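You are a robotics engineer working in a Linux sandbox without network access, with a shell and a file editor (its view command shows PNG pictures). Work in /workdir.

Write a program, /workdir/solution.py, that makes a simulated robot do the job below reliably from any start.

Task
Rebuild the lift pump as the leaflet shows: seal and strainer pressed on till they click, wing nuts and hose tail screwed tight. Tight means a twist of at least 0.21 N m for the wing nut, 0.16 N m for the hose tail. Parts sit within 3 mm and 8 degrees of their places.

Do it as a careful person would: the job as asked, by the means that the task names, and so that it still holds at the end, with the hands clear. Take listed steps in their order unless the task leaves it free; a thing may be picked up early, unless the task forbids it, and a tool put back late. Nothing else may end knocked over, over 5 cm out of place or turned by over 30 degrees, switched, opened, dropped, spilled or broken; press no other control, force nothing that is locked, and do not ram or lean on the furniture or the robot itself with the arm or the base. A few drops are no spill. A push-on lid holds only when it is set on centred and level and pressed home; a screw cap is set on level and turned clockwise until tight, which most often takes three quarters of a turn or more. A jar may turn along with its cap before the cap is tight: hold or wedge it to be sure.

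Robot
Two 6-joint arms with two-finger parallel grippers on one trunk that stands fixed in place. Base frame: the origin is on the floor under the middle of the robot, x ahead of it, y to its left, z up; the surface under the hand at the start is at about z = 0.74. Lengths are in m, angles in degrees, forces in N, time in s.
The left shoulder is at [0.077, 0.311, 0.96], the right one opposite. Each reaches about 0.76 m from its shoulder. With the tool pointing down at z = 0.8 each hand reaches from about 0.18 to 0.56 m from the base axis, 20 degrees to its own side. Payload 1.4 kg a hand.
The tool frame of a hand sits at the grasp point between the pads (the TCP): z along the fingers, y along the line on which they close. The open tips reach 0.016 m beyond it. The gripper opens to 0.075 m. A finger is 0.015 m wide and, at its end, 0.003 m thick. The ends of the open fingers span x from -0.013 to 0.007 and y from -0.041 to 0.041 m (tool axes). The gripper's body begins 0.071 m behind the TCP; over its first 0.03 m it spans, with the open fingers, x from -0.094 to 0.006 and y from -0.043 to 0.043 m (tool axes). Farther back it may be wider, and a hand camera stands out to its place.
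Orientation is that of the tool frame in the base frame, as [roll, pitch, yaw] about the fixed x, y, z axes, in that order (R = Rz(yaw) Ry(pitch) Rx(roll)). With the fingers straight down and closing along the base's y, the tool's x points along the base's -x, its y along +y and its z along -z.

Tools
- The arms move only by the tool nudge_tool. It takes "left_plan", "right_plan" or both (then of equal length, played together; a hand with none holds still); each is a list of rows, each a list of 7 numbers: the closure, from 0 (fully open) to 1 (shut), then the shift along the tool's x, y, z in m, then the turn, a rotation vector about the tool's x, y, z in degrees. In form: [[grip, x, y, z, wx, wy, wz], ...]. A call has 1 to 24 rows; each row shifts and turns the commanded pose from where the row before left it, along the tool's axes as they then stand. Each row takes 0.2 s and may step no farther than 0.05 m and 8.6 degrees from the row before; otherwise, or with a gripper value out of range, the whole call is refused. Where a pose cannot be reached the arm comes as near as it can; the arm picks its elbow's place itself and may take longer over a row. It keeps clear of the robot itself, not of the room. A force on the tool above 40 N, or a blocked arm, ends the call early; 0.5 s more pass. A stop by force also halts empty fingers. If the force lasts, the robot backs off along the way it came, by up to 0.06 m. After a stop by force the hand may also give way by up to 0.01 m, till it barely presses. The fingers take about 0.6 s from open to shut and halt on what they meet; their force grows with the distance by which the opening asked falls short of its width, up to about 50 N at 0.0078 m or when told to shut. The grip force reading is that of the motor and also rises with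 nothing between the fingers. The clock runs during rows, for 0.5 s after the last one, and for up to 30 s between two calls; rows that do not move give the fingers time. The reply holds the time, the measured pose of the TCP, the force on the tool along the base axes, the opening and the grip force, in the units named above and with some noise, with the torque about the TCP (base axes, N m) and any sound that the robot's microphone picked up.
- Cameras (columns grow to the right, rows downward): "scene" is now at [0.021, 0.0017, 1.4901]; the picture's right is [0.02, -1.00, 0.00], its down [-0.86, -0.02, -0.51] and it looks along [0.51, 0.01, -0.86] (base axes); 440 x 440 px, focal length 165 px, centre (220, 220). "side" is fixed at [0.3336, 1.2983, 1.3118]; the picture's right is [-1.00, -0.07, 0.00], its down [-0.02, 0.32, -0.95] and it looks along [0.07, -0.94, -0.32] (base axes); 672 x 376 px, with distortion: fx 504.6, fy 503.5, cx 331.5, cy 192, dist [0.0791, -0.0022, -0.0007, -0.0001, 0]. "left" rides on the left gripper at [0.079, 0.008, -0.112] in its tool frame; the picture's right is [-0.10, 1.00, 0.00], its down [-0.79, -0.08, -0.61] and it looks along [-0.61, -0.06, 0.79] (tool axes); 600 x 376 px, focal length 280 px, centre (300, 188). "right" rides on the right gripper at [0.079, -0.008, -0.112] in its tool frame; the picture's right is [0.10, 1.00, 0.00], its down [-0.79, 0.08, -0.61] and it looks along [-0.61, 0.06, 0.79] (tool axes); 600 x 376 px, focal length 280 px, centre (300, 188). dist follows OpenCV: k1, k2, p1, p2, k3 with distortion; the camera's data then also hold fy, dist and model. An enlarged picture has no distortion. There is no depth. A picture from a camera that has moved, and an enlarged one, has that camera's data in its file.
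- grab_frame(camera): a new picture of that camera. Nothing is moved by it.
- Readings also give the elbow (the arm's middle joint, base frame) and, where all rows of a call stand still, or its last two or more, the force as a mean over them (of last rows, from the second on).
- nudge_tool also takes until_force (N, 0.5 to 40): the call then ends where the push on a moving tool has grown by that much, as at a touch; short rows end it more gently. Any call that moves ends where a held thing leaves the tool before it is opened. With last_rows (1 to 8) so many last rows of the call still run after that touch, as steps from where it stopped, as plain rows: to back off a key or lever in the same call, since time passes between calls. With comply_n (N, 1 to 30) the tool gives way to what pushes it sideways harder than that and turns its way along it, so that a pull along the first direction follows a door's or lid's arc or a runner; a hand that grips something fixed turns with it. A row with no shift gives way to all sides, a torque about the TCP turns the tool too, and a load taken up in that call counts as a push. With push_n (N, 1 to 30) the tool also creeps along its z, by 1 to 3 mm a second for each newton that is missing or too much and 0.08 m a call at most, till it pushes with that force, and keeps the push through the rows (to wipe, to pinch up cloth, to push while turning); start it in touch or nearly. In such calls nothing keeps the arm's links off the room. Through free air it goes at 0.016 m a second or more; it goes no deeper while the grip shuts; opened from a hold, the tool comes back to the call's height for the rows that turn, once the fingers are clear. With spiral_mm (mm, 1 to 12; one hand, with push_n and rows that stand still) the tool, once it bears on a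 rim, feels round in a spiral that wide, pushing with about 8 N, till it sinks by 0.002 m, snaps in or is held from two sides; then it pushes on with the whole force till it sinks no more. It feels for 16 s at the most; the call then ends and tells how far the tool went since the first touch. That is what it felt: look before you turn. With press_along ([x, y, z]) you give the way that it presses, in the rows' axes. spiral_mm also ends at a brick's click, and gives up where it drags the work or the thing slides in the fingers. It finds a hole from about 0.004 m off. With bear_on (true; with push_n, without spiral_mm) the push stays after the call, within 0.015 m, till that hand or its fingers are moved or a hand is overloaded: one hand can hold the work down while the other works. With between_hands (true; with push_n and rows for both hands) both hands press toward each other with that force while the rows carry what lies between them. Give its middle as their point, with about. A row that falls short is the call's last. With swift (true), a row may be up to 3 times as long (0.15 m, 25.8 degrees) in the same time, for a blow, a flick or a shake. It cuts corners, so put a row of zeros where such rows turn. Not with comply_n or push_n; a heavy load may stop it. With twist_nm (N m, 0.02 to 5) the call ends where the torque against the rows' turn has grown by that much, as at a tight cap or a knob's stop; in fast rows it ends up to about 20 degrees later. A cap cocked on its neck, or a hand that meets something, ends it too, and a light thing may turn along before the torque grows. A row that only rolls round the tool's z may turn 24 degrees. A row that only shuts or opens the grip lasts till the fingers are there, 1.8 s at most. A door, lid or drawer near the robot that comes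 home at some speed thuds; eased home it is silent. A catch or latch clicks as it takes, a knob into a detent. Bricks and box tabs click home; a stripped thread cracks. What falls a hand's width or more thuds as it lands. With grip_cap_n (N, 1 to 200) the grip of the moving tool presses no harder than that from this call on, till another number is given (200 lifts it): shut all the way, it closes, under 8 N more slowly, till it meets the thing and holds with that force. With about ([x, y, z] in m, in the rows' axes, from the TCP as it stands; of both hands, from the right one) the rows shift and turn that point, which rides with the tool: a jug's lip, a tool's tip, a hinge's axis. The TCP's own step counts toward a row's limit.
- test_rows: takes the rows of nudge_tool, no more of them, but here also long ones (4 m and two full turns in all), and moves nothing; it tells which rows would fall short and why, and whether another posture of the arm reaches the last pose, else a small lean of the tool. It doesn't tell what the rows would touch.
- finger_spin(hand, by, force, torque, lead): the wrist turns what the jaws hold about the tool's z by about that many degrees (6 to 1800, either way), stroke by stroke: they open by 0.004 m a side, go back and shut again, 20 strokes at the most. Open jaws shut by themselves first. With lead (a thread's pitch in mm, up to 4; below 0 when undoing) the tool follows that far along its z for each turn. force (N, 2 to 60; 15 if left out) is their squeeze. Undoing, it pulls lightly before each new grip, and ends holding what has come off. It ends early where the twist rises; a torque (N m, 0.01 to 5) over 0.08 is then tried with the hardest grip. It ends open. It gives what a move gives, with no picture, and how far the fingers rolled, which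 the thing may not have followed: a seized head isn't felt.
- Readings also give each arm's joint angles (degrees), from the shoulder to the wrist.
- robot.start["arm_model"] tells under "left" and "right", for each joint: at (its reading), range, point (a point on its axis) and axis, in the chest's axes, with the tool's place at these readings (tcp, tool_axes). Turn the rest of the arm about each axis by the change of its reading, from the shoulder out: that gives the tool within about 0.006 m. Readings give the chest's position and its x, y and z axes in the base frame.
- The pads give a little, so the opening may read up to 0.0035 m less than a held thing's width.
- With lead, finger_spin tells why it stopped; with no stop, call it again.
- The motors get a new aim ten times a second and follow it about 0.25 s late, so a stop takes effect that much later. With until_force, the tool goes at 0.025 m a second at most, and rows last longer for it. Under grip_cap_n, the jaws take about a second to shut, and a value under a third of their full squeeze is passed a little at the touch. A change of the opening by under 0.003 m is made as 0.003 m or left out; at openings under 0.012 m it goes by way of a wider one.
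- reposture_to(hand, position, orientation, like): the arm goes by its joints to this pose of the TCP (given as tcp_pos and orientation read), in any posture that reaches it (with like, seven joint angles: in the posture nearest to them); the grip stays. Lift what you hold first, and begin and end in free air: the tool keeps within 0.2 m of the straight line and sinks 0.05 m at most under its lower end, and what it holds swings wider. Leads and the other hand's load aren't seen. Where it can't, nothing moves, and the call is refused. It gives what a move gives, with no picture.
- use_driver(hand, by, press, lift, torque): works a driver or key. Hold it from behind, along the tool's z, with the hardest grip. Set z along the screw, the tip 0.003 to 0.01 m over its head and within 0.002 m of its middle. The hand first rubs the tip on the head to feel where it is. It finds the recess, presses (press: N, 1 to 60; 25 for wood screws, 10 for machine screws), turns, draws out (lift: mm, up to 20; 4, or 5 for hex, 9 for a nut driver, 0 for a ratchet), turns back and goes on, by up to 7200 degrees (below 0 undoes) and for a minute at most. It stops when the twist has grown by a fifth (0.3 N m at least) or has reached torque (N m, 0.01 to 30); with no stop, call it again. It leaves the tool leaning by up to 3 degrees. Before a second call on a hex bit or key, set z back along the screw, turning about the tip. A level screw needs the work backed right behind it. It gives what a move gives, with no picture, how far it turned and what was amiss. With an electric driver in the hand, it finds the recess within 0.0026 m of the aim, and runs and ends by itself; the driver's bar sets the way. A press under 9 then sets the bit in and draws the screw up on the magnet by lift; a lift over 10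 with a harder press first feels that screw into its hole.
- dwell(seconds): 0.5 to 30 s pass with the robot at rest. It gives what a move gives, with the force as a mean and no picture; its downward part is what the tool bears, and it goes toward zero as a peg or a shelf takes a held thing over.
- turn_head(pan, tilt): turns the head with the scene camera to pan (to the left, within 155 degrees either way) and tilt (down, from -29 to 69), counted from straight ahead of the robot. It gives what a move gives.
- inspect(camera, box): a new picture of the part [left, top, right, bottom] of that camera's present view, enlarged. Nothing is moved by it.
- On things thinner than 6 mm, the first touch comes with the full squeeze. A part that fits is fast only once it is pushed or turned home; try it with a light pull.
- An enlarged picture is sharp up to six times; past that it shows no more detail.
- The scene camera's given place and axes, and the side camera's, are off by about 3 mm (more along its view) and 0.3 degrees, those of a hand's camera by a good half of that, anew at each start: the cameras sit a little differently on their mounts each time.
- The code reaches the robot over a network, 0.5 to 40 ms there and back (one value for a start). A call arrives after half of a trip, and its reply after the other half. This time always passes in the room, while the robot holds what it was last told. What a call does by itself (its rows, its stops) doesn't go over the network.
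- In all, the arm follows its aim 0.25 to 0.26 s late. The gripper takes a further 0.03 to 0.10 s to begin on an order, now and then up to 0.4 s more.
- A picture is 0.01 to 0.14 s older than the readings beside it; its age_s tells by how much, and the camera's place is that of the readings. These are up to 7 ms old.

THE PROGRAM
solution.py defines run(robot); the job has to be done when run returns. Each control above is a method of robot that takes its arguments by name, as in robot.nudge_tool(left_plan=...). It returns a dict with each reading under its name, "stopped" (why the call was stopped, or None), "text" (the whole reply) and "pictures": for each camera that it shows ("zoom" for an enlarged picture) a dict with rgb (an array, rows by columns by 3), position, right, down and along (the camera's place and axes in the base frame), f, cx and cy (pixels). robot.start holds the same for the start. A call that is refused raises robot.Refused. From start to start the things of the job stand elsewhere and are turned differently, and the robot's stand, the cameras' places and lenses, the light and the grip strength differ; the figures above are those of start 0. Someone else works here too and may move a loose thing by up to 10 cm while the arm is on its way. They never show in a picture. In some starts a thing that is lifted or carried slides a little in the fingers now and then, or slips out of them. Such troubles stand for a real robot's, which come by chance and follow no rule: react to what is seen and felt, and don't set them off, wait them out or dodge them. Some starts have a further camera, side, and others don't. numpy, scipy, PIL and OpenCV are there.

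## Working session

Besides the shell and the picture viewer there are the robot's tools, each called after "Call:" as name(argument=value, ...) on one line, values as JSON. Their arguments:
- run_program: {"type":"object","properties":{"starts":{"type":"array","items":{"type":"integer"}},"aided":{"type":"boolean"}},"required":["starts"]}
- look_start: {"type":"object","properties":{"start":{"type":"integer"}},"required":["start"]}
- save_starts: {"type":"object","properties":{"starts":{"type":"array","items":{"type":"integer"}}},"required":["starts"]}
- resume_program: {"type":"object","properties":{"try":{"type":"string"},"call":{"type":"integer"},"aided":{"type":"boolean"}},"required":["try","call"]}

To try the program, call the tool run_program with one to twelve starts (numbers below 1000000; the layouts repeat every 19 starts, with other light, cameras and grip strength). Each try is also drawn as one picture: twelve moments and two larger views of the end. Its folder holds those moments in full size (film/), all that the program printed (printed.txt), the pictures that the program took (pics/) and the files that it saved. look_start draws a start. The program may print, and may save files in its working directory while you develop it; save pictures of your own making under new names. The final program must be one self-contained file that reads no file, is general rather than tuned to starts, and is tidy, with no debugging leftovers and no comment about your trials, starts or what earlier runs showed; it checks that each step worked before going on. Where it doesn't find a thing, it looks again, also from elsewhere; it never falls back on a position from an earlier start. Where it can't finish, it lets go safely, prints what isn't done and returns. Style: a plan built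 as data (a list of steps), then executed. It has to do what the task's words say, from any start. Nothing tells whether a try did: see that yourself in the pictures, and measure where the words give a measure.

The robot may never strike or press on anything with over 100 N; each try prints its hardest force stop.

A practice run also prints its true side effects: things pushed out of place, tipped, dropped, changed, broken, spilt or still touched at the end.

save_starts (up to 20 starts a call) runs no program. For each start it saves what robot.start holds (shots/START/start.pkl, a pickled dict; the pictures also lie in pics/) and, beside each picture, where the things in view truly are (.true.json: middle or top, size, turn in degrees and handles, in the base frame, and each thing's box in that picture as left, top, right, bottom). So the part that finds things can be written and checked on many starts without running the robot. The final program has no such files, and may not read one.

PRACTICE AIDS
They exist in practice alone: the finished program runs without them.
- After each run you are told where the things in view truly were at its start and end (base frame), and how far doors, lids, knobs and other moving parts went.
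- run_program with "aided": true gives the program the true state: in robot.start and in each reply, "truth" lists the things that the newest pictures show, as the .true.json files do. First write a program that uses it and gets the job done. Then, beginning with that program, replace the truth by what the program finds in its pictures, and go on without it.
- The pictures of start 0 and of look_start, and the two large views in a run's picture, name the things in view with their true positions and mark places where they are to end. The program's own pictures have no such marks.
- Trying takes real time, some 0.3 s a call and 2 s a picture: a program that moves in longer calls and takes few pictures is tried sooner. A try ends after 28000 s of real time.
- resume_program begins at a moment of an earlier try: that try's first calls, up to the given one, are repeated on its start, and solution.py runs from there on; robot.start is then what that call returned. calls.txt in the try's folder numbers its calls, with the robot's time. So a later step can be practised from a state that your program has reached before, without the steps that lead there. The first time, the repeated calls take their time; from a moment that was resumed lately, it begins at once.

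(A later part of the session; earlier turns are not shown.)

```bash
cd /workdir && cat build.sh && wc -l dev/{head,geo,vis,kin,models,arm,plan,find,job}.py && cat dev/job.py
```

```text
#!/bin/bash
# usage: build.sh experiment [checkpoint.pkl]  (dev build with harness);  build.sh final
cd /workdir/dev
if [ "$1" = final ]; then cat head.py geo.py vis.py kin.py models.py arm.py plan.py find.py job.py > ../solution.py; else
cat geo.py vis.py kin.py models.py arm.py plan.py find.py job.py truth.py dog.py harness.py > ../solution.py
if [ -n "$2" ]; then python3 - <<PY >> ../solution.py
import base64,zlib,sys
sys.path.insert(0,'/workdir/dev')
from off import *
b=open('/workdir/$2','rb').read(); print('BLOB = %r' % base64.b64encode(zlib.compress(b)))
print('resume at call', loads(b)['calls'], file=sys.stderr)
PY
else echo "BLOB = None" >> ../solution.py; fi
cat $1.py >> ../solution.py; fi
python3 -c "import ast;ast.parse(open('/workdir/solution.py').read())"
     7 dev/head.py
   243 dev/geo.py
   189 dev/vis.py
    77 dev/kin.py
   185 dev/models.py
   237 dev/arm.py
   349 dev/plan.py
   213 dev/find.py
   653 dev/job.py
  2153 total


# ---------------------------------------------------------------- the plan

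# Heights of the part's foot over the board: where it first meets the pump (entry), below which it is surely on
# (caught), where the hand lets go (release) and where it ends (seat). push: the force with which it is borne down
# while still held; press: the fingertips' opening to press it home with; click: it has to click; twist: the least
# torque at which it is tight; over: the parts that it shuts in, which are looked at once more before it goes on.
Step = collections.namedtuple('Step', 'part place entry caught release seat push press click twist over',
                              defaults=(0, 0, False, 0, ()))

PLAN = [
    Step(SEAL, (0, 0), 79, 76, 61, 56.4, press=12, click=True),
    Step(IMPELLER, (0, 0), 79, 76.5, 66, 64.7, push=27, press=9),
    Step(GASKET, (0, 0), STUD_TOP, 81, 69, 66.2),
    Step(COVER, (0, 0), STUD_TOP, 81, 71, 70, over=(IMPELLER, GASKET)),
    Step(NUT, polar(STUD_CIRCLE, STUDS[0])[:2], STUD_TOP, 84.8, 83.5, 76.5, twist=0.21, over=(COVER,)),
    Step(NUT, polar(STUD_CIRCLE, STUDS[1])[:2], STUD_TOP, 84.8, 83.5, 76.5, twist=0.21),
    Step(NUT, polar(STUD_CIRCLE, STUDS[2])[:2], STUD_TOP, 84.8, 83.5, 76.5, twist=0.21),
    Step(STRAINER, (0, 0), 93.5, 90.5, 85.5, 83.5, press=8, click=True),
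    Step(POPPET, OUTLET, 84.1, 80, 66, 60),
    Step(TAIL, OUTLET, 98, 83.4, 82, 76.4, twist=0.16, over=(POPPET,)),
]

TRIES = 12
TURNING_OPENING = 42


# ---------------------------------------------------------------- moving and looking

class Crew:
    """Both arms and the cameras at the bench."""

    def __init__(self, robot):
        self.robot, self.arms = robot, [Arm(robot, hand) for hand in ('left', 'right')]
        self.bench = self.scene_fix = self.scene_eye = None
        self.todo, self.begun, self.runners_up = list(PLAN), False, []

    def balls(self, arm):
        balls = hand_balls(round(arm.opening))
        if arm.held:
            points = apply(arm.held.T, arm.held.part.points[::5])
            balls = np.vstack([balls, np.c_[points, np.zeros(len(points))]])
        return balls

    def parking(self, arm):
        side = np.sign(arm.chain.base[1, 3])
        return tool_pose((290, side * 370, 985), side * 17, 15)

    def is_parked(self, arm):
        return norm(gap(arm.tool(), self.parking(arm))) < 30

    def park(self, *arms):
        for arm in arms:
            if not self.is_parked(arm):
                self.swing(arm, self.parking(arm))

    def swing(self, arm, T):
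        """Take the hand to T through free air; the turret arrives slowly, for it has play."""
        arm.regain()
        goal = arm.joints(T)
        short = np.eye(6)[0] * np.clip(goal[0] - arm.q[0], -1, 1)
        way = self.bench.route(arm, goal - short, self.balls(arm)) if self.bench else [goal - short]
        arm.follow([*way, goal - short, goal - short / 2, goal])

    def travel(self, arm, T):
        self.park(*[other for other in self.arms if other is not arm])
        try:
            self.swing(arm, T)
        except Trouble:
            self.bench.mishaps.append(T)
            raise

    def rise(self, arm, opening=None):
        """Go straight up, letting go first if an opening is given."""
        if opening:
            arm.held = None
            arm.grip(opening)
        arm.regain()
        above = shifted(arm.tool(), (HOVER - 5) * EZ)
        if arm.held and STAND.distance(apply(above @ arm.held.T, arm.held.part.points)).min() < 12:
            above = shifted(above, 15 * EX)
        if arm.chain.leeway(arm.rough_joints(above)) > 0:
            arm.glide(above)
        else:
            arm.follow([arm.q - 5 * np.eye(6)[1]])

    def occluders(self, arm):
        """What may hide things from the arm's camera."""
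        tool = arm.tool()
        others = [(hand_shape(arm.opening), tool), *self.bench.scenery()]
        return others + ([(arm.held.part.shape, tool @ arm.held.T)] if arm.held else [])

    def sight_kit(self, arm, wide=False):
        """Correct the arm's idea of its place by a look at the pump, and if wide at the whole board."""
        pump = apply(self.bench.board, 45 * EZ)
        pictures = [arm.look()] if wide else []
        if not wide or pictures[0].contains(pump, 30):
            pictures.append(arm.look(pump, 75))
        return arm.learn(pictures, KIT, self.bench.board, arm.camera, self.occluders(arm))

    def viewpoint(self, arm, point, yaw, tilt, distance):
        """The tool pose from which the camera sees point just beyond the fingertips."""
        camera = tool_pose((0, 0, 0), yaw, tilt) @ arm.lens
        return tool_pose(point - distance * camera[:3, :3] @ unit(np.array([0, -0.33, 1])) - camera[:3, 3], yaw, tilt)

    def calibrate(self, arm):
        """Learn where the arm's camera and fingers truly are, from the fingers and the pump as it sees them."""
        target = apply(self.bench.board, 50 * EZ)
        ahead = bearing(target - arm.chain.base[:3, 3])
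        side, good = np.sign(arm.chain.base[1, 3]), 0
        for turn, tilt, distance in [(0, 15, 270), (-50, 30, 240), (0, 45, 260), (55, 15, 230), (-85, -5, 240),
                                     (20, 30, 250), (-25, 20, 250)]:
            views = [self.viewpoint(arm, target, ahead + side * turn * (1 - tame), tilt + (40 - tilt) * tame, distance)
                     for tame in (0, 0.2, 0.4, 0.6)]
            views = [T for T in views if arm.chain.leeway(arm.rough_joints(T)) > 2 and self.bench.clearance(arm, self.balls(arm), T) > 20]
            if not views:
                continue
            self.travel(arm, views[0])
            if not good:
                arm.learn([arm.look(apply(arm.tool(), (0, 0, 2)), 36)], open_fingers(), np.eye(4), arm.mount)
            good += self.sight_kit(arm, wide=True)
            if good == 4:
                break
        if good < 3:
            raise Trouble('the %s camera does not find the pump' % arm.hand)
        arm.wood = wood_colour(arm.look(), self.bench.board, self.occluders(arm))

    def go_and_see(self, points):
        """Bring a hand's camera to where it has a clear view of the points; that arm, or None."""
        bench, point, points = self.bench, points.mean(0), points[::len(points) // 40 + 1]
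        views = [(arm, self.viewpoint(arm, point, bearing(point - arm.chain.base[:3, 3]) + turn, tilt, 215 + back), back)
                 for arm in self.arms for turn in range(-120, 121, 20) for tilt in range(-20, 61, 10) for back in (0, 35, 70)]
        costs = np.array([bench.effort(arm, T) + tool_tilt(T) / 15 + self.is_parked(arm) + back / 12 for arm, T, back in views])
        least, best = np.inf, None
        for k, in cheapest(costs, len(costs)):
            if costs[k] > least:
                break
            arm, T, _ = views[k]
            hidden = bench.unseen(points, (T @ arm.lens)[:3, 3]).mean()
            cost = costs[k] + 15 * hidden + 60 * hidden ** 3
            if cost < least and bench.clearance(arm, hand_balls(FULL_OPENING), T) > 15:
                least, best = cost, (arm, T)
        if best:
            arm, T = best
            if arm.opening < FULL_OPENING - 20:
                arm.grip(FULL_OPENING)
            self.travel(arm, T)
            return arm

    def survey(self):
        """Find the kit, the clutter and the parts that are still loose with the scene camera."""
        self.park(*self.arms)
        picture, bench = overview(self.robot), self.bench
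        if bench:
            picture.at = self.scene_fix @ picture.at
        others = [(thing.part.shape, thing.T) for thing in bench.built] if bench else []
        seen = find_board(picture, others)
        board = pose((*seen[:2, 3], BOARD_TOP)) @ spin(bearing(seen[:3, 0]))
        if not bench:
            bench, self.scene_fix = Bench(board), board @ inv(seen)
            picture.at = self.scene_fix @ picture.at
        elif norm(gap(bench.board, board) * (1, 1, 0, 0, 0, 4)) > 2.5:
            bench.move_board(board)
        leaflet = find_leaflet(picture, bench.board)
        if leaflet is None and bench.leaflet is None:
            raise Trouble('the leaflet is not to be seen')
        bench.leaflet = bench.leaflet if leaflet is None else leaflet
        picture.wood = wood_colour(picture, bench.board)
        bench.map_table(picture)
        others = [(PUMP, bench.board), *bench.scenery()]
        self.bench, self.scene_eye, bench.loose, self.runners_up = bench, picture.at[:3, 3], [], []
        for part in PARTS:
            count = sum(step.part is part for step in self.todo)
            if count:
                pixels = blobs(bench, picture, part, others)[:count + 2]
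                found = [Thing(part, sighting.T) for sighting in spot(bench, picture, part, others, pixels)]
                bench.loose += found[:count]
                self.runners_up += found[count:]
                others += [(part.shape, thing.T) for thing in found[:count]]

    def sight(self, arm, thing, reach, anyhow=False):
        """Find a loose thing anew within reach of its place: lying much as it did, or else anyhow."""
        bench, part = self.bench, thing.part
        picture, others = arm.look(thing.middle, part.radius + reach), self.occluders(arm) + [(PUMP, bench.board)]
        found = [identify(bench, picture, part, [thing.T], min(reach, 10), others)]
        if anyhow:
            pixels = sorted(blobs(bench, picture, part, others)[:3], key=lambda uv: norm(uv - picture.project(thing.middle)))
            found += spot(bench, picture, part, others, pixels[:1])
        colourless = part is NUT or thing.height > 50
        found[0].sure |= colourless and found[0].share > 0.3
        best = max(found, key=lambda sighting: sighting.score)
        if anyhow and not best.sure and best.overlap > 0.4:
            guesses = [turned(sighting.T, apply(sighting.T, part.middle), polar(lean, a))
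                       for sighting in found for lean in (12, 24, 36) for a in range(0, 360, 30)]
            best = identify(bench, picture, part, guesses, 10, others, leaning=True)
        if best.sure:
            thing.T = read_marks(picture, part, best.T) if anyhow else best.T
        return best.sure

    def sight_held(self, arm, slack, least):
        """Measure how the held part sits between the fingers; whether at least that share of its edges is seen.

        slack scales how far it has likely slid.
        """
        held = arm.held
        if arm.opening < 3:
            raise Trouble('the %s is not in the hand' % held.part.name)
        picture = arm.look(apply(arm.tool(), held.middle), held.part.radius + 8).but(at=arm.mount())
        spot, lever = held.grasp.spot, np.eye(6)
        lever[:3, 3:] = np.radians(np.cross(np.eye(3), held.T[:3, 3] - spot)).T

        def measure(slack):
            doubt = spread((slack, 0.5, slack), (2, 3 * slack, 2)) + spread(0, (0, 0, 3 * slack), held.T[:3, :3])
            swings = np.arange(-2, 3) * 3 * slack if held.part.period > 15 else [0]
            guesses = [turned(held.T, spot, held.T[:3, 2] * a + EY * b) for a in swings for b in np.arange(-1, 2) * 4 * slack]
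            return trace(picture, held.part, guesses, 2 * slack, lever @ doubt @ lever.T, [(hand_shape(arm.opening), np.eye(4))])

        result = measure(slack)
        if result.share < 0.3 and (slid := measure(4)).share > 0.3:
            result = slid
        if result.share > least:
            held.T = result.T
        return result.share > least

    def sweep(self):
        """Pictures of the whole table by the hands' cameras, with the arm; first of what the scene camera cannot see."""
        bench = self.bench
        P = bench.MAP[4::2, ::2].reshape(-1, 3)
        P = P[bench.on_table(P) & (bench.from_clutter(P) > 0) & (P[:, 0] < 720)]
        P[:, 2] = bench.ground(P) + 5
        P = P[~LEAFLET.hides(P, self.scene_eye, bench.leaflet) & (bench.gaps(P) > 4)]
        patch = norm(P[:, None] - grid(range(185, 700, 120), range(-420, 421, 140), [TABLE_TOP]).reshape(-1, 3)).argmin(1)
        urge = bench.unseen(P, self.scene_eye) * np.exp(-(P[:, 1] / 400) ** 2) + 0.02
        for _ in range(36):
            group = patch == np.bincount(patch, urge).argmax()
            if urge[group].sum() < 0.3:
                return
            group &= urge > urge[group].max() / 3
            urge[group] /= 4
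            try:
                arm = self.go_and_see(P[group])
            except Trouble:
                continue
            if arm:
                picture = arm.look(P[group].mean(0), 110)
                near = picture.contains(P, 25) & (norm(P - picture.at[:3, 3]) < 340)
                urge[near & ~picture.hidden(P, self.occluders(arm) + [(PUMP, bench.board)])] = 0
                yield arm, picture

    def candidates(self, part):
        """Things that may be the part: those known, those in a new overview, then what a hand's camera turns up.

        That camera goes over the table, and at last over the pump.
        """
        bench = self.bench
        yield from [thing for thing in bench.loose if thing.part is part][:1]
        self.survey()
        yield from [thing for thing in bench.loose + self.runners_up if thing.part is part]
        for arm, picture in self.sweep():
            others = self.occluders(arm) + [(PUMP, bench.board)] + [(thing.part.shape, thing.T) for thing in bench.loose]
            for sighting in spot(bench, picture, part, others, blobs(bench, picture, part, others)[:2]):
                if sighting.merit > 0.6:
                    yield Thing(part, sighting.T)
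        top = bench.board @ pose(78 * EZ)
        if arm := self.go_and_see(Thing(COVER, top).crown):
            self.sight_kit(arm)
            picture, hand = arm.look(top[:3, 3], part.radius + 50), self.occluders(arm)[:1]
            yield from [Thing(part, result.T) for result in perches(bench, picture, part, top[:3, 3], hand)[:1]]

    def locate(self, part):
        """A loose part of that kind, seen from close by."""
        bench = self.bench
< truncated lines 300-377 >
...arm, wide=True)
        arm.glide(T, step=6)
        arm.lower(2)
        arm.relax()
        self.bench.loose.insert(0, Thing(held.part, held.part.settled(T @ held.T)))
        self.rise(arm, min(held.grasp.width + 16, FULL_OPENING))

    def fitting_pose(self, arm, step, like=None):
        """The tool pose at which the held part is on its place, to be let go: one near like, or the best; or None."""
        held, seat = arm.held, self.seat(step, step.release)
        spins = np.array([spin(a) for a in range(0, 360, 2)]) if step.twist or held.part.period == 15 else held.part.spins
        T = seat @ spins @ inv(held.T)
        if like is not None:
            return T[turn_between(T, like).argmin()]
        opening = release_opening(held.grasp)
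        if step.twist:
            low, high = free_turn(self.bench, arm, seat, inv(held.T), opening)
            return seat @ spin(high - 5) @ inv(held.T) if high - low > 50 else None
        for k in cheapest(self.bench.effort(arm, T)):
            if self.bench.clearance(arm, hand_balls(opening), T[k]) > -1:
                return T[k]

    def feel_in(self, arm, T):
        """Lower the tool past T, stirring it if it is held up on a rim; whether it got there."""
        arm.lower(arm.tool()[2, 3] - T[2, 3] + 3.5)
        for radius in (4, 6, 8):
            over = arm.tool()[2, 3] - T[2, 3]
            if over < 0:
                break
            ring = [arm.joints(shifted(T, polar(radius, a, over))) + arm.lead(-2.5 * EZ) for a in range(0, 451, 45)]
            arm.run([*ring, arm.joints(shifted(T, -5 * EZ))])
        return arm.tool()[2, 3] < T[2, 3]

    def bear_down(self, arm, most, done):
        """Push straight down, ever harder, till done() or up to the force most."""
        with contextlib.suppress(Stopped):
            for force in range(most % 5 + 5, most + 1, 5):
                arm.run([arm.q + arm.lead(-force * EZ)], 0.4)
                if done():
                    break
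        arm.relax()

    def check_under(self, arm, step):
        """Look whether the parts that the step shuts in are still home; the step of one that is not is to be done again."""
        for earlier in [earlier for earlier in PLAN if earlier.part in step.over]:
            self.bench.built = [thing for thing in self.bench.built if thing.part is not earlier.part]
            self.todo.insert(0, earlier)
            self.tick_off(self.find_on_seat(arm, earlier))

    def put_on(self, arm, step):
        """Put the held part on its place and let go; False if it is held so that it cannot go there."""
        def at(height):
            return shifted(T, (height - step.release) * EZ)

        for _ in range(4):
            T = self.fitting_pose(arm, step)
            if T is None:
                return False
            self.travel(arm, at(step.entry + 22))
            self.begun = True
            self.check_under(arm, step)
            for height in (step.entry + 9, step.entry + 3):
                self.sight_kit(arm)
                if not self.sight_held(arm, 1, 0.2):
                    raise Trouble('the %s sits oddly in the hand' % step.part.name)
                T = self.fitting_pose(arm, step, like=T)
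                (arm.glide if height > step.entry + 5 else arm.settle)(at(height))
            if self.feel_in(arm, at(step.caught)) and (not step.twist or self.start_thread(arm, step, T)):
                break
            self.rise(arm)
        else:
            raise Trouble('the %s does not go on' % step.part.name)
        if step.push:
            self.bear_down(arm, step.push, lambda: arm.tool()[2, 3] < at(step.seat - 3)[2, 3])
        elif not step.twist:
            arm.lower(arm.tool(arm.aim)[2, 3] - T[2, 3] + 3)
        self.rise(arm, release_opening(arm.held.grasp))
        return True

    def start_thread(self, arm, step, T):
        """Turn the held part on as far as the wrist goes, bearing on it lightly; whether it then stands a light pull."""
        seat = self.seat(step, step.release)
        low, _ = free_turn(self.bench, arm, seat, inv(seat) @ T, release_opening(arm.held.grasp))
        sweep = (-low) % 360
        path = [arm.joints(turned(T, seat[:3, 3], -a * EZ)) for a in np.linspace(0, sweep, int(sweep / 12) + 2)[1:]]
        arm.run(arm.ahead(path + arm.lead(-2.5 * EZ)), 2)
        level = arm.tool()[2, 3]
        arm.run([arm.q + arm.lead(5 * EZ)], 0.4)
        lift = arm.tool()[2, 3] - level
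        arm.relax()
        return lift < 5

    def find_on_seat(self, arm, step):
        """The step's part as the arm's camera sees it on its place, home or not, even cocked; None if it is not there."""
        part, heights = step.part, np.linspace(step.seat, step.caught, int((step.caught - step.seat) / 6) + 2)
        self.sight_kit(arm)
        picture = arm.look(apply(self.seat(step, heights.mean()), part.middle), part.radius + 14)
        guesses = [self.seat(step, z) @ spin(a) for z in heights for a in (range(0, 180, 10) if part is NUT else [0])]
        others = self.occluders(arm) + [(PUMP, self.bench.board)]
        result = trace(picture, part, guesses, 4, spread((0.4, 0.4, 4), (2, 2, 8)), others)
        if result.share < 0.28 and not step.twist:
            guesses = [turned(T, self.seat(step, step.entry)[:3, 3], polar(10, a)) for T in guesses for a in range(0, 360, 45)]
            cocked = trace(picture, part, guesses, 4, spread((1, 1, 4), (5, 5, 8)), others)
            result = cocked if cocked.share > result.share + 0.1 else result
        off = gap(self.seat(step), result.T)
        if result.share > 0.22 and norm(off[:2]) < 3.5 and off[2] > -1.8 and angle_between(result.T[:3, 2], EZ) < 20:
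            return Thing(part, result.T)

    def is_home(self, step, thing):
        return thing.height < step.seat + 2.2 and angle_between(thing.T[:3, 2], EZ) < 7

    def tick_off(self, thing):
        """Count the next step as done, if the thing seen on its place is home."""
        step = self.todo[0]
        if not thing or not self.is_home(step, thing):
            raise Trouble('the %s is not home' % step.part.name)
        self.bench.built.append(thing)
        del self.todo[0]

    def has_clicked(self):
        return any(sound in arm.heard for arm in self.arms for sound in ('snap', 'click'))

    def press(self, step, thing, most):
        """Press the part home with two fingertips, till it clicks or with the force most."""
        bench, top = self.bench, apply(self.seat(step), 2 * step.part.middle)
        ways = [(arm, tool_pose(top, bearing(top - arm.chain.base[:3, 3]) + turn, tilt) @ pose((-5.5, 0, -16)))
                for arm in self.arms for turn in range(-60, 61, 15) for tilt in range(15, 46, 5)]
        costs = np.array([bench.effort(arm, T) + self.is_parked(arm) for arm, T in ways])
        ways = [ways[k] for k, in cheapest(costs, 60)]
        free = [(arm, T) for arm, T in ways if bench.clearance(arm, hand_balls(step.press), T) > 1]
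        if not free:
            raise Trouble('there is no room to press the %s' % step.part.name)
        (arm, T), touch = free[0], thing.height - step.seat
        clear = max(touch, step.entry + BOARD_TOP - top[2])
        self.travel(arm, shifted(T, (clear + 20) * EZ))
        arm.grip(step.press)
        self.sight_kit(arm)
        arm.settle(shifted(T, (clear + 3) * EZ))
        if not self.feel_in(arm, shifted(T, max(touch + 2, clear - 3) * EZ)):
            raise Trouble('the fingertips do not reach the %s' % step.part.name)
        arm.lower(arm.tool(arm.aim)[2, 3] - T[2, 3] - touch + 5)
        self.bear_down(arm, most, lambda: step.click and self.has_clicked())
        self.rise(arm)
        arm.grip(FULL_OPENING - 15)
        return arm

    def screw(self, step, thing):
        """Turn the part, looking at it before each stroke, till it has proved tight in two different grips."""
        seat, ways = self.seat(step), []
        for arm in self.arms:
            for tilt in range(10, 56, 5):
                hold = tool_pose(7.5 * EZ, 0, tilt) @ pose((1.5 - min(tilt, 45) / 8, 0, -13))
                low, high = free_turn(self.bench, arm, shifted(seat, 3 * EZ), hold, TURNING_OPENING)
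                stroke = min(high - low, 215)
                worth = 0.4 * stroke + 60 * ((stroke + 6) // 90) - abs(tilt - 17) - 15 * self.is_parked(arm)
                ways.append((worth, arm, hold, low, high))
        _, arm, hold, low, high = max(ways, key=lambda way: way[0])
        if high - low < 75:
            raise Trouble('there is no room to turn the %s' % step.part.name)

        def tool(yaw, lift=0.0):
            return shifted(seat, (rest + lift) * EZ) @ spin(yaw) @ hold

        def arc(start, end, lift=0.0):
            return [arm.joints(tool(yaw, lift)) for yaw in np.linspace(start, end, int(abs(end - start) / 20) + 2)[1:]]

        rest = least = thing.height - step.seat
        arm.grip(TURNING_OPENING)
        self.travel(arm, tool(high, 30))
        arm.glide(tool(high, 3))
        idle, firm, end = 0, 0, low
        while idle < 1300:
            thing = self.find_on_seat(arm, step)
            if not thing:
                raise Trouble('the %s is not on its thread' % step.part.name)
            rest, start = thing.height - step.seat, high
            gently = rest < 3 or firm
            if step.part is NUT:
                square = high - (high - bearing((inv(seat) @ thing.T)[:3, 0]) + 12) % 90 + 12
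                start = min(high, square if gently and square > low + 35 else square + 12)
            if firm and start < end + 45 and start > low + 120:
                start -= 90
            idle, least = (0, rest) if rest < least - 0.5 else (idle + max(start - low, 90), least)
            grip = [*arc(high, start), arm.joints(tool(start)), 0]
            turn = list(arc(start, low) + arm.lead(-(2.5 if rest > step.release - step.seat - 1.5 else 0.5) * EZ))
            try:
                arm.run(arm.ahead(grip if gently else grip + turn), 3, squeeze=HARD if gently else 30)
                twist = self.tighten(arm, step, turn, firm) if gently else 0
            except Stopped:
                if arm.opening > 3:
                    raise
                twist = 0
                arm.let_go(TURNING_OPENING)
            firm = firm + (twist > step.twist + 0.05) if twist > step.twist - 0.05 else 0
            if firm == 2:
                self.rise(arm)
                return arm
            end = low + (bearing((inv(seat) @ arm.tool() @ inv(hold))[:3, 0]) - low + 30) % 360 - 30
            arm.follow([TURNING_OPENING, arm.joints(tool(end, 3)), *arc(end, high, 3)], 3)
        raise Trouble('the %s does not screw down' % step.part.name)

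    def tighten(self, arm, step, turn, firm):
        """Turn till the twist rises, unless the part was firm before, then in small steps till it is tight; the twist."""
        width, most = arm.opening, 0
        if not firm:
            with contextlib.suppress(Stopped):
                arm.run(arm.ahead(turn), 2, twist_nm=0.15)
                return 0
        T, axis = arm.tool(), self.seat(step)[:3, 3]
        with contextlib.suppress(Stopped):
            for angle in np.arange(3, min(turn_between(T, arm.tool(turn[-1])) + 8, 30 if firm else 50), 3.5):
                if most > step.twist + 0.13 or abs(arm.opening - width) > 1.5:
                    break
                arm.run([arm.joints(turned(T, axis, -angle * EZ))])
                most = max(most, arm.wringing())
        arm.let_go(TURNING_OPENING)
        return most

    def bring(self, step):
        """Fetch the step's part, turning it upright on the way if need be, and put it on its place; the arm that did."""
        for _ in range(7):
            thing = self.locate(step.part)
            move = self.reach_for(thing)
            if self.take(thing, move) and move.direct and self.put_on(move.arm, step):
                return move.arm
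            self.set_down(move.arm)
        raise Trouble('the %s does not come into a good grip' % step.part.name)

    def carry_out(self, step):
        """One step of the plan, or what is left of it."""
        part, thing = step.part, None
        if self.begun:
            arm = self.go_and_see(Thing(part, self.seat(step, step.caught)).crown)
            thing = arm and self.find_on_seat(arm, step)
        if thing and not (step.press or step.twist or self.is_home(step, thing)):
            self.bench.loose.insert(0, thing)
            thing = None
        if not thing:
            for arm in self.arms:
                arm.heard = ''
            arm = self.bring(step)
            thing = self.find_on_seat(arm, step)
        if thing and step.twist:
            thing = self.find_on_seat(self.screw(step, thing), step)
        for most in (27, 31, 34) if step.press else ():
            if thing and (thing.height > step.seat + 1.5 or step.click and not self.has_clicked()):
                thing = self.find_on_seat(self.press(step, thing, most), step)
        self.tick_off(thing)
        self.begun = False

    def advance(self, left):
        """Carry out steps till no more than so many are left."""
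        while len(self.todo) > left:
            self.carry_out(self.todo[0])

    def get_ready(self, again):
        """Find everything and calibrate both arms; again means with the head turned otherwise."""
        self.bench = None
        self.robot.turn_head(pan=(0, 6, -6)[again % 3], tilt=(60, 55, 65)[again % 3])
        self.survey()
        for arm in self.arms:
            self.calibrate(arm)

    def recover(self):
        """Free both hands, whatever they were at, and park them."""
        for arm in self.arms:
            if self.is_parked(arm) and not arm.held:
                continue
            arm.relax()
            if not arm.held or arm.opening < 3:
                arm.held = None
                arm.grip(min(max(arm.opening + 12, 30), FULL_OPENING))
            if self.bench and self.bench.clearance(arm, self.balls(arm), arm.tool()) < 15:
                self.rise(arm)
            if arm.held:
                self.set_down(arm)
            self.park(arm)

    def persist(self, action):
        """Try an action, which is told how often it has failed, till it succeeds; whether it did."""
        for failures in range(TRIES):
            try:
                if failures:
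                    self.recover()
                action(failures)
                return True
            except Exception as trouble:
                print('Trouble:', trouble)
        return False

    def work(self):
        going = self.persist(self.get_ready)
        for left in reversed(range(len(PLAN))):
            going = going and self.persist(lambda failures: self.advance(left))
        self.persist(lambda failures: self.recover())
        if self.todo:
            print('Not done:', ', '.join(step.part.name for step in self.todo))
        else:
            print('The pump is rebuilt.')


def run(robot):
    Job(robot).work()
```

```bash
cd /workdir && cat dev/plan.py
```

```text
# ---------------------------------------------------------------- the bench, and ways to move things on it

HOVER = 45.0
DETOUR = 12.0
TURNING_ELBOW = 54.0


class Thing:
    """A part at a pose: on the bench, or (with its grasp) in the frame of the tool that holds it."""

    def __init__(self, part, T, grasp=None):
        self.part, self.T, self.grasp = part, T, grasp

    @property
    def middle(self):
        return apply(self.T, self.part.middle)

    @property
    def height(self):
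        """Of its foot over the board."""
        return self.T[2, 3] - BOARD_TOP

    @property
    def crown(self):
        """Some points just over it."""
        P = apply(self.T, self.part.points)
        return P[P[:, 2] > P[:, 2].min() + 2][::len(P) // 25 + 1] + 2 * EZ


def relief(reach):
    """Charts round the board's middle, a mm to the cell: the height of the ground, and how far it is flat."""
    P = grid(range(-reach, reach + 1), range(-reach, reach + 1), [0])[:, :, 0]
    height = np.full(P.shape[:2], TABLE_TOP)
    for solid in BOARD.solids + POSTS.solids + PUMP.solids[:5]:
        corners = solid.edges(1e4 * EX, 2.0)[0]
        (left, front, _), (right, back, top) = corners.min(0) - 1, corners.max(0)
        near = (P[..., 0] >= left) & (P[..., 0] <= right + 1) & (P[..., 1] >= front) & (P[..., 1] <= back + 1)
        near[near] = solid.distance(P[near] + (top - 0.1) * EZ) < 0
        height[near] = np.maximum(height[near], BOARD_TOP + top)
    return height, ndimage.distance_transform_edt(ndimage.maximum_filter(height, 3) == height)


class Bench:
    """Where the kit, the leaflet, the parts and the clutter are."""

    CELL = 5
    MAP = grid(range(130, 801, CELL), range(-480, 481, CELL), [TABLE_TOP])[:, :, 0]
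    HEIGHT, FLAT = relief(360)

    def __init__(self, board):
        self.board, self.leaflet, self.loose, self.built, self.mishaps = board, None, [], [], []
        self.table_tint = np.zeros(2)
        self.table, self.open_ground = np.ones(self.MAP.shape[:2]), np.full(self.MAP.shape[:2], 999.0)

    def map_table(self, picture):
        """Find the table's front edge, and the clutter: whatever large thing hides the table, kit and leaflet apart."""
        P = self.MAP.reshape(-1, 3)
        tint = picture.tint(picture.sample(picture.project(self.MAP)))
        kit = picture.hidden(P - EZ, [(KIT, self.board), (LEAFLET, self.leaflet)]).reshape(tint.shape[:2])
        beside = ndimage.distance_transform_edt(~kit) * self.CELL
        self.table_tint = np.median(tint[(beside > 15) & (beside < 50)], 0)
        clear = (beside < 12) | (norm(tint - self.table_tint) < 0.13)
        table = np.maximum.accumulate(ndimage.binary_opening(clear, iterations=2), axis=0)
        covered = ndimage.binary_closing(np.pad(table & ~clear, 3, 'edge'))[3:-3, 3:-3]
        core = ndimage.distance_transform_edt(covered) * self.CELL > 42
        if core.any():
            away, nearest = ndimage.distance_transform_edt(~core, return_indices=True)
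            alike = norm(tint - ndimage.median_filter(tint, (9, 9, 1))[tuple(nearest)]) < 0.2
            clutter = ndimage.binary_dilation(covered & (away * self.CELL < 47), iterations=8, mask=covered & alike)
            self.open_ground = (ndimage.distance_transform_edt(~clutter) - ndimage.distance_transform_edt(clutter)) * self.CELL
        unseen = picture.hidden(P, [(STAND, np.eye(4))]).reshape(table.shape).any(1).sum() + 4
        table[:unseen] = table[unseen]
        self.table = ndimage.median_filter(table.astype(float), (1, 21))

    def look_up(self, chart, P, **options):
        return ndimage.map_coordinates(chart, (P - self.MAP[0, 0])[:, :2].T / self.CELL, order=1, **options)

    def on_table(self, P):
        return self.look_up(self.table, P) > 0.5

    def from_clutter(self, P):
        """How far the places under the points P are from the foot of the clutter."""
        return self.look_up(self.open_ground, P, mode='nearest')

    def scenery(self):
        """The shapes, with their poses, that stand in the way of a view, the pump apart."""
        return [(STAND, np.eye(4)), (LEAFLET, self.leaflet)] + [(thing.part.shape, thing.T) for thing in self.built]

    def unseen(self, P, eye):
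        """Which of the points P cannot be seen from eye."""
        return np.any([shape.hides(P, eye, at) for shape, at in [(KIT, self.board), *self.scenery()]], 0)

    def move_board(self, board):
        for thing in self.built:
            thing.T = board @ inv(self.board) @ thing.T
        self.board = board

    def ground(self, P, chart=HEIGHT):
        """Height of the table, the board or what is fixed on it (or what else is charted), under the points P."""
        cells = apply(inv(self.board), np.atleast_2d(P))[:, :2].T + len(chart) // 2
        return ndimage.map_coordinates(chart, cells, order=0, mode='nearest')

    def is_flat(self, P, radius):
        return self.ground(P, self.FLAT) > radius

    def gaps(self, P, r=0.0, things=()):
        """The gaps between balls of radius r at P and the table, the kit or the things."""
        gaps = P[:, 2] - TABLE_TOP
        low = P[:, 2] - r < BOARD_TOP + 35
        shapes = [(BOARD, self.board, low), (POSTS, self.board, low),
                  (PUMP, self.board, norm(P - apply(self.board, 40 * EZ)) - r < 115)]
        shapes += [(thing.part.shape, thing.T, norm(P - thing.middle) - r < thing.part.radius + 25) for thing in things]
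        for shape, at, near in shapes:
            if near.any():
                gaps[near] = np.minimum(gaps[near], shape.distance(apply(inv(at), P[near])))
        return gaps - r

    def clearance(self, arm, balls, T, but=None):
        """The least gap between balls on the arm's tool at T and anything else; clutter is taken to rise like a steep heap.

        The robot shuns its own stand by the joints' readings, so that gap is also reckoned by them.
        """
        P, r = apply(T, balls[:, :3]), balls[:, 3]
        stand = (STAND.distance(P) - r).min()
        if stand < 30 and np.isfinite(q := arm.rough_joints(T)).all():
            stand = min(stand, (STAND.distance(apply(arm.chain.forward(q), balls[:, :3])) - r).min() - 4)
        clutter = 0.55 * (P[:, 2] - TABLE_TOP) + 0.84 * self.from_clutter(P)
        turret = norm(P[:, :2] - arm.chain.base[:2, 3]) - 65
        shunned = np.min([clutter, turret, LEAFLET.distance(apply(inv(self.leaflet), P))], 0) - r - 5
        return min(stand, shunned.min(), self.gaps(P, r, [thing for thing in self.loose + self.built if thing is not but]).min())

    def route(self, arm, goal, balls):
        """Joint angles from where the arm is to goal: lifted at the shoulder, and kept off the stand, as far as is needed."""
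        ends = [(T[:3, 3], self.clearance(arm, balls, T)) for T in (arm.tool(), arm.tool(goal))]

        def exits(q):
            out = arm.rough_joints(shifted(arm.tool(q), (30, 0, 15)))
            return [q, out] if arm.tool(q)[0, 3] < 290 and arm.chain.leeway(out) > 0 else [q]

        def spare(path):
            """The least gap along the path, counted from the one wanted; and the least gap itself."""
            poses = [arm.tool(q) for a, b in zip([arm.q, *path], path) for q in np.linspace(a, b, int(norm(b - a) / 5) + 2)[1:]]
            gaps = np.array([self.clearance(arm, balls, T) for T in poses])
            wanted = [min(22, *[room + 0.25 * norm(T[:3, 3] - end) for end, room in ends]) for T in poses]
            return (gaps - wanted).min(), gaps.min()

        tried = []
        for lift, first, last in itertools.product(np.outer((0, 3, 6, 10, 15, 21, 28), np.eye(6)[1]), exits(arm.q), exits(goal)):
            corners = [arm.q, first, first - lift, last - lift, last, goal]
            path = [b for a, b in zip(corners, corners[1:]) if (a != b).any()] or [goal]
            tried.append((spare(path), path))
            if tried[-1][0][0] > -2:
                return path
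        (_, least), path = max(tried, key=lambda way: sum(way[0]))
        if least < min(0, *[room for _, room in ends]) - 8:
            raise Trouble('no free way for the arm')
        return path

    def effort(self, arm, T):
        """How awkward tool poses are for the arm, or like ones that went wrong; infinite where out of reach."""
        q = arm.rough_joints(T)
        leeway = np.minimum(arm.chain.leeway(q), arm.chain.leeway(arm.rough_joints(pose(HOVER * EZ) @ T)))
        tilt = tool_tilt(T)
        cost = (((tilt - 15) / 22) ** 2 + (T[..., 2, 1] / 0.15) ** 2 + (np.maximum(0, 20 - leeway) / 8) ** 2
                + (q[..., 5] / 70) ** 2 + ((q[..., 4] - 90) / 40) ** 2)
        for bad in self.mishaps:
            cost = cost + 4 * np.exp(-(norm(T[..., :3, 3] - bad[:3, 3]) / 60) ** 2 - (turn_between(T, bad) / 25) ** 2)
        return np.where((leeway > 4) & (np.abs(T[..., 2, 1]) < 0.6) & (tilt > -45) & (tilt < 80), cost, np.inf)

    def free_places(self, radius):
        """The roomier flat spots to set down a thing of that radius, and by how much each falls short of ample room."""
        P = grid(range(250, 521, 20), range(-300, 301, 20), [0]).reshape(-1, 3)
        P[:, 2] = self.ground(P)
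        P = P[self.on_table(P - (radius + 50) * EX)]
        room = np.min([self.ground(P, self.FLAT) - 8, self.from_clutter(P) - 60, LEAFLET.distance(apply(inv(self.leaflet), P)) - 70,
                       *[norm((P - thing.middle)[:, :2]) - thing.part.radius - 25
                         for thing in [*self.loose, Thing(COVER, self.board)]]], 0)
        roomy = room >= min(radius, max(np.sort(room)[-40], 0.45 * radius))
        return P[roomy], np.maximum(radius - room[roomy], 0)


def tool_tilt(T):
    return np.degrees(np.arctan2(-T[..., 2, 0], -T[..., 2, 2]))


def turn_between(T, other):
    return np.degrees(np.arccos(np.clip(((T[..., :3, :3] * other[:3, :3]).sum((-1, -2)) - 1) / 2, -1, 1)))


def plainly_blocked(T):
    """For an array of tool poses: whether the hand is in the table, or its body in the robot's stand."""
    blocked = (T[..., 2, :3] @ HAND_CORNERS.T).min(-1) + T[..., 2, 3] < TABLE_TOP - 1
    for *centre, r in hand_balls(0)[hand_balls(0)[:, 3] >= 10]:
        blocked |= STAND.distance((T @ [*centre, 1]).reshape(-1, 4)[:, :3]).reshape(blocked.shape) < r - 1
    return blocked


def cheapest(costs, count=400):
    """Indices of the finite costs, from the lowest up."""
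    order = np.argsort(costs, axis=None)[:count]
    return [np.unravel_index(k, costs.shape) for k in order if np.isfinite(costs.flat[k])]


def release_opening(grasp):
    return grasp.width + 7


ROUND = np.array([spin(a) for a in range(0, 360, 15)])
SET_DOWN_TILTS = np.arange(-35, 66, 5)
Move = collections.namedtuple('Move', 'arm grasp start opening direct cost')


def set_down_costs(part, G):
    """For each of the tool poses G in the part's frame: what it costs to set the part down at each tool tilt."""
    ups = np.array([tool_pose((0, 0, 0), 0, tilt)[2, :3] for tilt in SET_DOWN_TILTS])
    up = np.einsum('gij,tj->gti', G[:, :3, :3], ups)
    room = (up * G[:, None, :3, 3]).sum(-1) + (ups @ HAND_CORNERS.T).min(-1) - (up @ part.points[::3].T).min(-1)
    return np.where(room > -1, part.upset(up) + 0.5 * np.maximum(0, 3 - room) ** 2, np.inf)


def grasp_table(part, grasps):
    """The grasps, their poses, and for each what it costs to set the part down and take it anew."""
    G = np.array([grasp.T for grasp in grasps])
    return grasps, G, DETOUR + (set_down_costs(part, G) + ((SET_DOWN_TILTS - 15) / 22) ** 2).min(1)


@functools.lru_cache(None)
def exact_grasps(part):
    return grasp_table(part, [grasp for grasp in part.grasps if grasp.fits()])


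def rough_grasps(thing):
    """Pinches from any side, good enough to carry a thing out of a tight spot."""
    grasps, P = [], apply(thing.T, thing.part.points)
    for yaw in range(0, 360, 12):
        extent = P @ polar(1, yaw + 90)
        a, b = P[extent > extent.max() - 1].mean(0), P[extent < extent.min() + 1].mean(0)
        width, contact = min(round(np.ptp(extent)), 59), 0.4 * (a - b) @ thing.T[:3, :3]
        grasps += [Grasp(thing.part, inv(thing.T) @ tool_pose((a + b) / 2, yaw, tilt), width, contact, *spot)
                   for tilt in (-30, -20, -10, -5, 0, 10, 20, 35, 50) for spot in PAD_SPOTS[1:]]
    return grasp_table(thing.part, grasps)


def choose(bench, arms, goal, screwed, thing, near=None, rough=False, tries=4000):
    """The easiest Move, if any: take thing so that it fits on goal, and turns there if screwed, or to set it down better."""
    part = thing.part
    grasps, G, detour = rough_grasps(thing) if rough else exact_grasps(part)
    starts = thing.T @ part.spins[:1 if rough else None, None] @ G
    ends = goal @ (ROUND if screwed else part.spins)[:, None] @ G
    margins = np.array([grasp.margin for grasp in grasps])
    take = np.array([bench.effort(arm, starts) for arm in arms]) + (8 - margins) ** 2 / 9 + 2 * np.maximum(2.5 - margins, 0) ** 2
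    askew = np.abs(np.array([grasp.contact for grasp in grasps]) @ thing.T[2, :3])
    take += askew * ((tool_tilt(starts) - 7) / 33) ** 4
    take[:, plainly_blocked(pose(EZ) @ starts)] = np.inf
    if near is not None:
        take += turn_between(starts, near) / 20
    put = np.array([bench.effort(arm, ends) for arm in arms]) + (np.inf if rough else 0)
    if screwed:
        put[:, np.abs(tool_tilt(ends) - 28) > 25] = np.inf
        put[np.array([arm.rough_joints(ends)[..., 2] for arm in arms]) < TURNING_ELBOW] = np.inf
        narrow, wide = (ndimage.maximum_filter1d(put, count, axis=1, mode='wrap') for count in (5, 7))
        put = (put + np.minimum(wide, narrow + 8)) / 2
    openings, crown = {}, thing.crown

    def cramp(arm, T, opening):
        room = bench.clearance(arm, hand_balls(opening), T, thing)
        return np.inf if room < -1 else 1.5 * max(0, 2.5 - room) ** 2

    def weigh(costs, key, T, width, spares):
        """Once for each pose, choose the fingers' opening and add what lack of room or of sight costs; whether nothing was added."""
        if key in openings:
            return True
        arm = arms[key[1]]
        least = cost = cramp(arm, T, width + 2)
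        for spare in spares if np.isfinite(least) else ():
            wide = max(least, cramp(arm, T, width + spare)) + (spares[0] - spare) ** 2 / 20
            if key not in openings or wide < cost:
                openings[key], cost = width + spare, wide
            if cost == least:
                break
        if costs is take and np.isfinite(cost):
            cost += 6 * bench.unseen(crown, (shifted(T, HOVER * EZ) @ arm.lens)[:3, 3]).mean()
        costs[key[1:]] += cost
        return not cost

    for _ in range(tries):
        total = take + np.minimum(put.min(1), detour)[:, None]
        a, s, g = np.unravel_index(total.argmin(), total.shape)
        grasp, e = grasps[g], put[a, :, g].argmin()
        direct = put[a, e, g] < detour[g]
        if not np.isfinite(total[a, s, g]):
            return None
        if (weigh(take, ('take', a, s, g), shifted(starts[s, g], 3 * EZ), grasp.width, (16, 10, 6))
                and (not direct or weigh(put, ('put', a, e, g), ends[e, g], grasp.width, (7,)))):
            return Move(arms[a], grasp, starts[s, g], openings['take', a, s, g], direct, total[a, s, g])


def next_move(*situation, **options):
    """What choose() gives, or a rough Move where that is much easier."""
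    move = choose(*situation, **options)
    if move is None or move.cost > 40:
        rough = choose(*situation, rough=True, **options)
        if rough and (move is None or rough.cost + 5 < move.cost):
            return rough
    return move


def set_down_pose(bench, arm, outlook):
    """A tool pose at which what the arm holds can be let go on a free spot, so that the next Move, outlook(thing), is easy."""
    held = arm.held
    places, shortfall = bench.free_places(held.part.radius)
    ahead = bearing(np.array([380, 0, 0]) - arm.chain.base[:3, 3])
    unhandy = (norm((places[:, :2] - (370, 0)) / (80, 150)) ** 2 + shortfall / 2)[:, None]
    best, best_pose = np.inf, None
    for yaw in range(-120, 121, 30):
        turns = [tool_pose((0, 0, 0), ahead + yaw, tilt) @ held.T for tilt in SET_DOWN_TILTS]
        T = np.array([held.part.standing(turn[:3, :3]) @ inv(held.T) for turn in turns])
        T = np.array([pose(place) @ T for place in places]).reshape(-1, *T.shape)
        costs = bench.effort(arm, T) + set_down_costs(held.part, inv(held.T)[None])[0] + unhandy
        for k in cheapest(costs, 150):
            if costs[k] > best:
                break
            if (bench.clearance(arm, hand_balls(held.grasp.width + 16), T[k]) > -1
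                    and bench.clearance(arm, hand_balls(FULL_OPENING), shifted(T[k], 20 * EZ)) > 12):
                move = outlook(Thing(held.part, held.part.settled(T[k] @ held.T)))
                total = costs[k] + (move.cost if move else 99)
                if total < best:
                    best, best_pose = total, T[k]
                break
    if best_pose is None:
        raise Trouble('there is no place to set the %s down' % held.part.name)
    return best_pose


def free_turn(bench, arm, seat, hold, opening):
    """The widest range of yaws, (low, high), through which the tool can go at seat @ spin(yaw) @ hold."""
    yaws = np.arange(-180, 180, 5) + bearing(seat[:3, 3] - arm.chain.base[:3, 3]) - bearing(np.cross((seat @ hold)[:3, 1], EZ))
    T = seat @ np.array([spin(yaw) for yaw in yaws]) @ hold
    q, above = arm.rough_joints(T), arm.rough_joints(pose(30 * EZ) @ T)
    free = (np.minimum(arm.chain.leeway(q), arm.chain.leeway(above)) > 4) & (q[:, 2] > TURNING_ELBOW)
    for k in np.flatnonzero(free):
        free[k] = bench.clearance(arm, hand_balls(opening), T[k]) > 0.5
    runs, count = ndimage.label(free)
    if not count:
        return 0.0, 0.0
    yaws = yaws[runs == 1 + np.bincount(runs)[1:].argmax()]
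    return yaws[0], yaws[-1]
```

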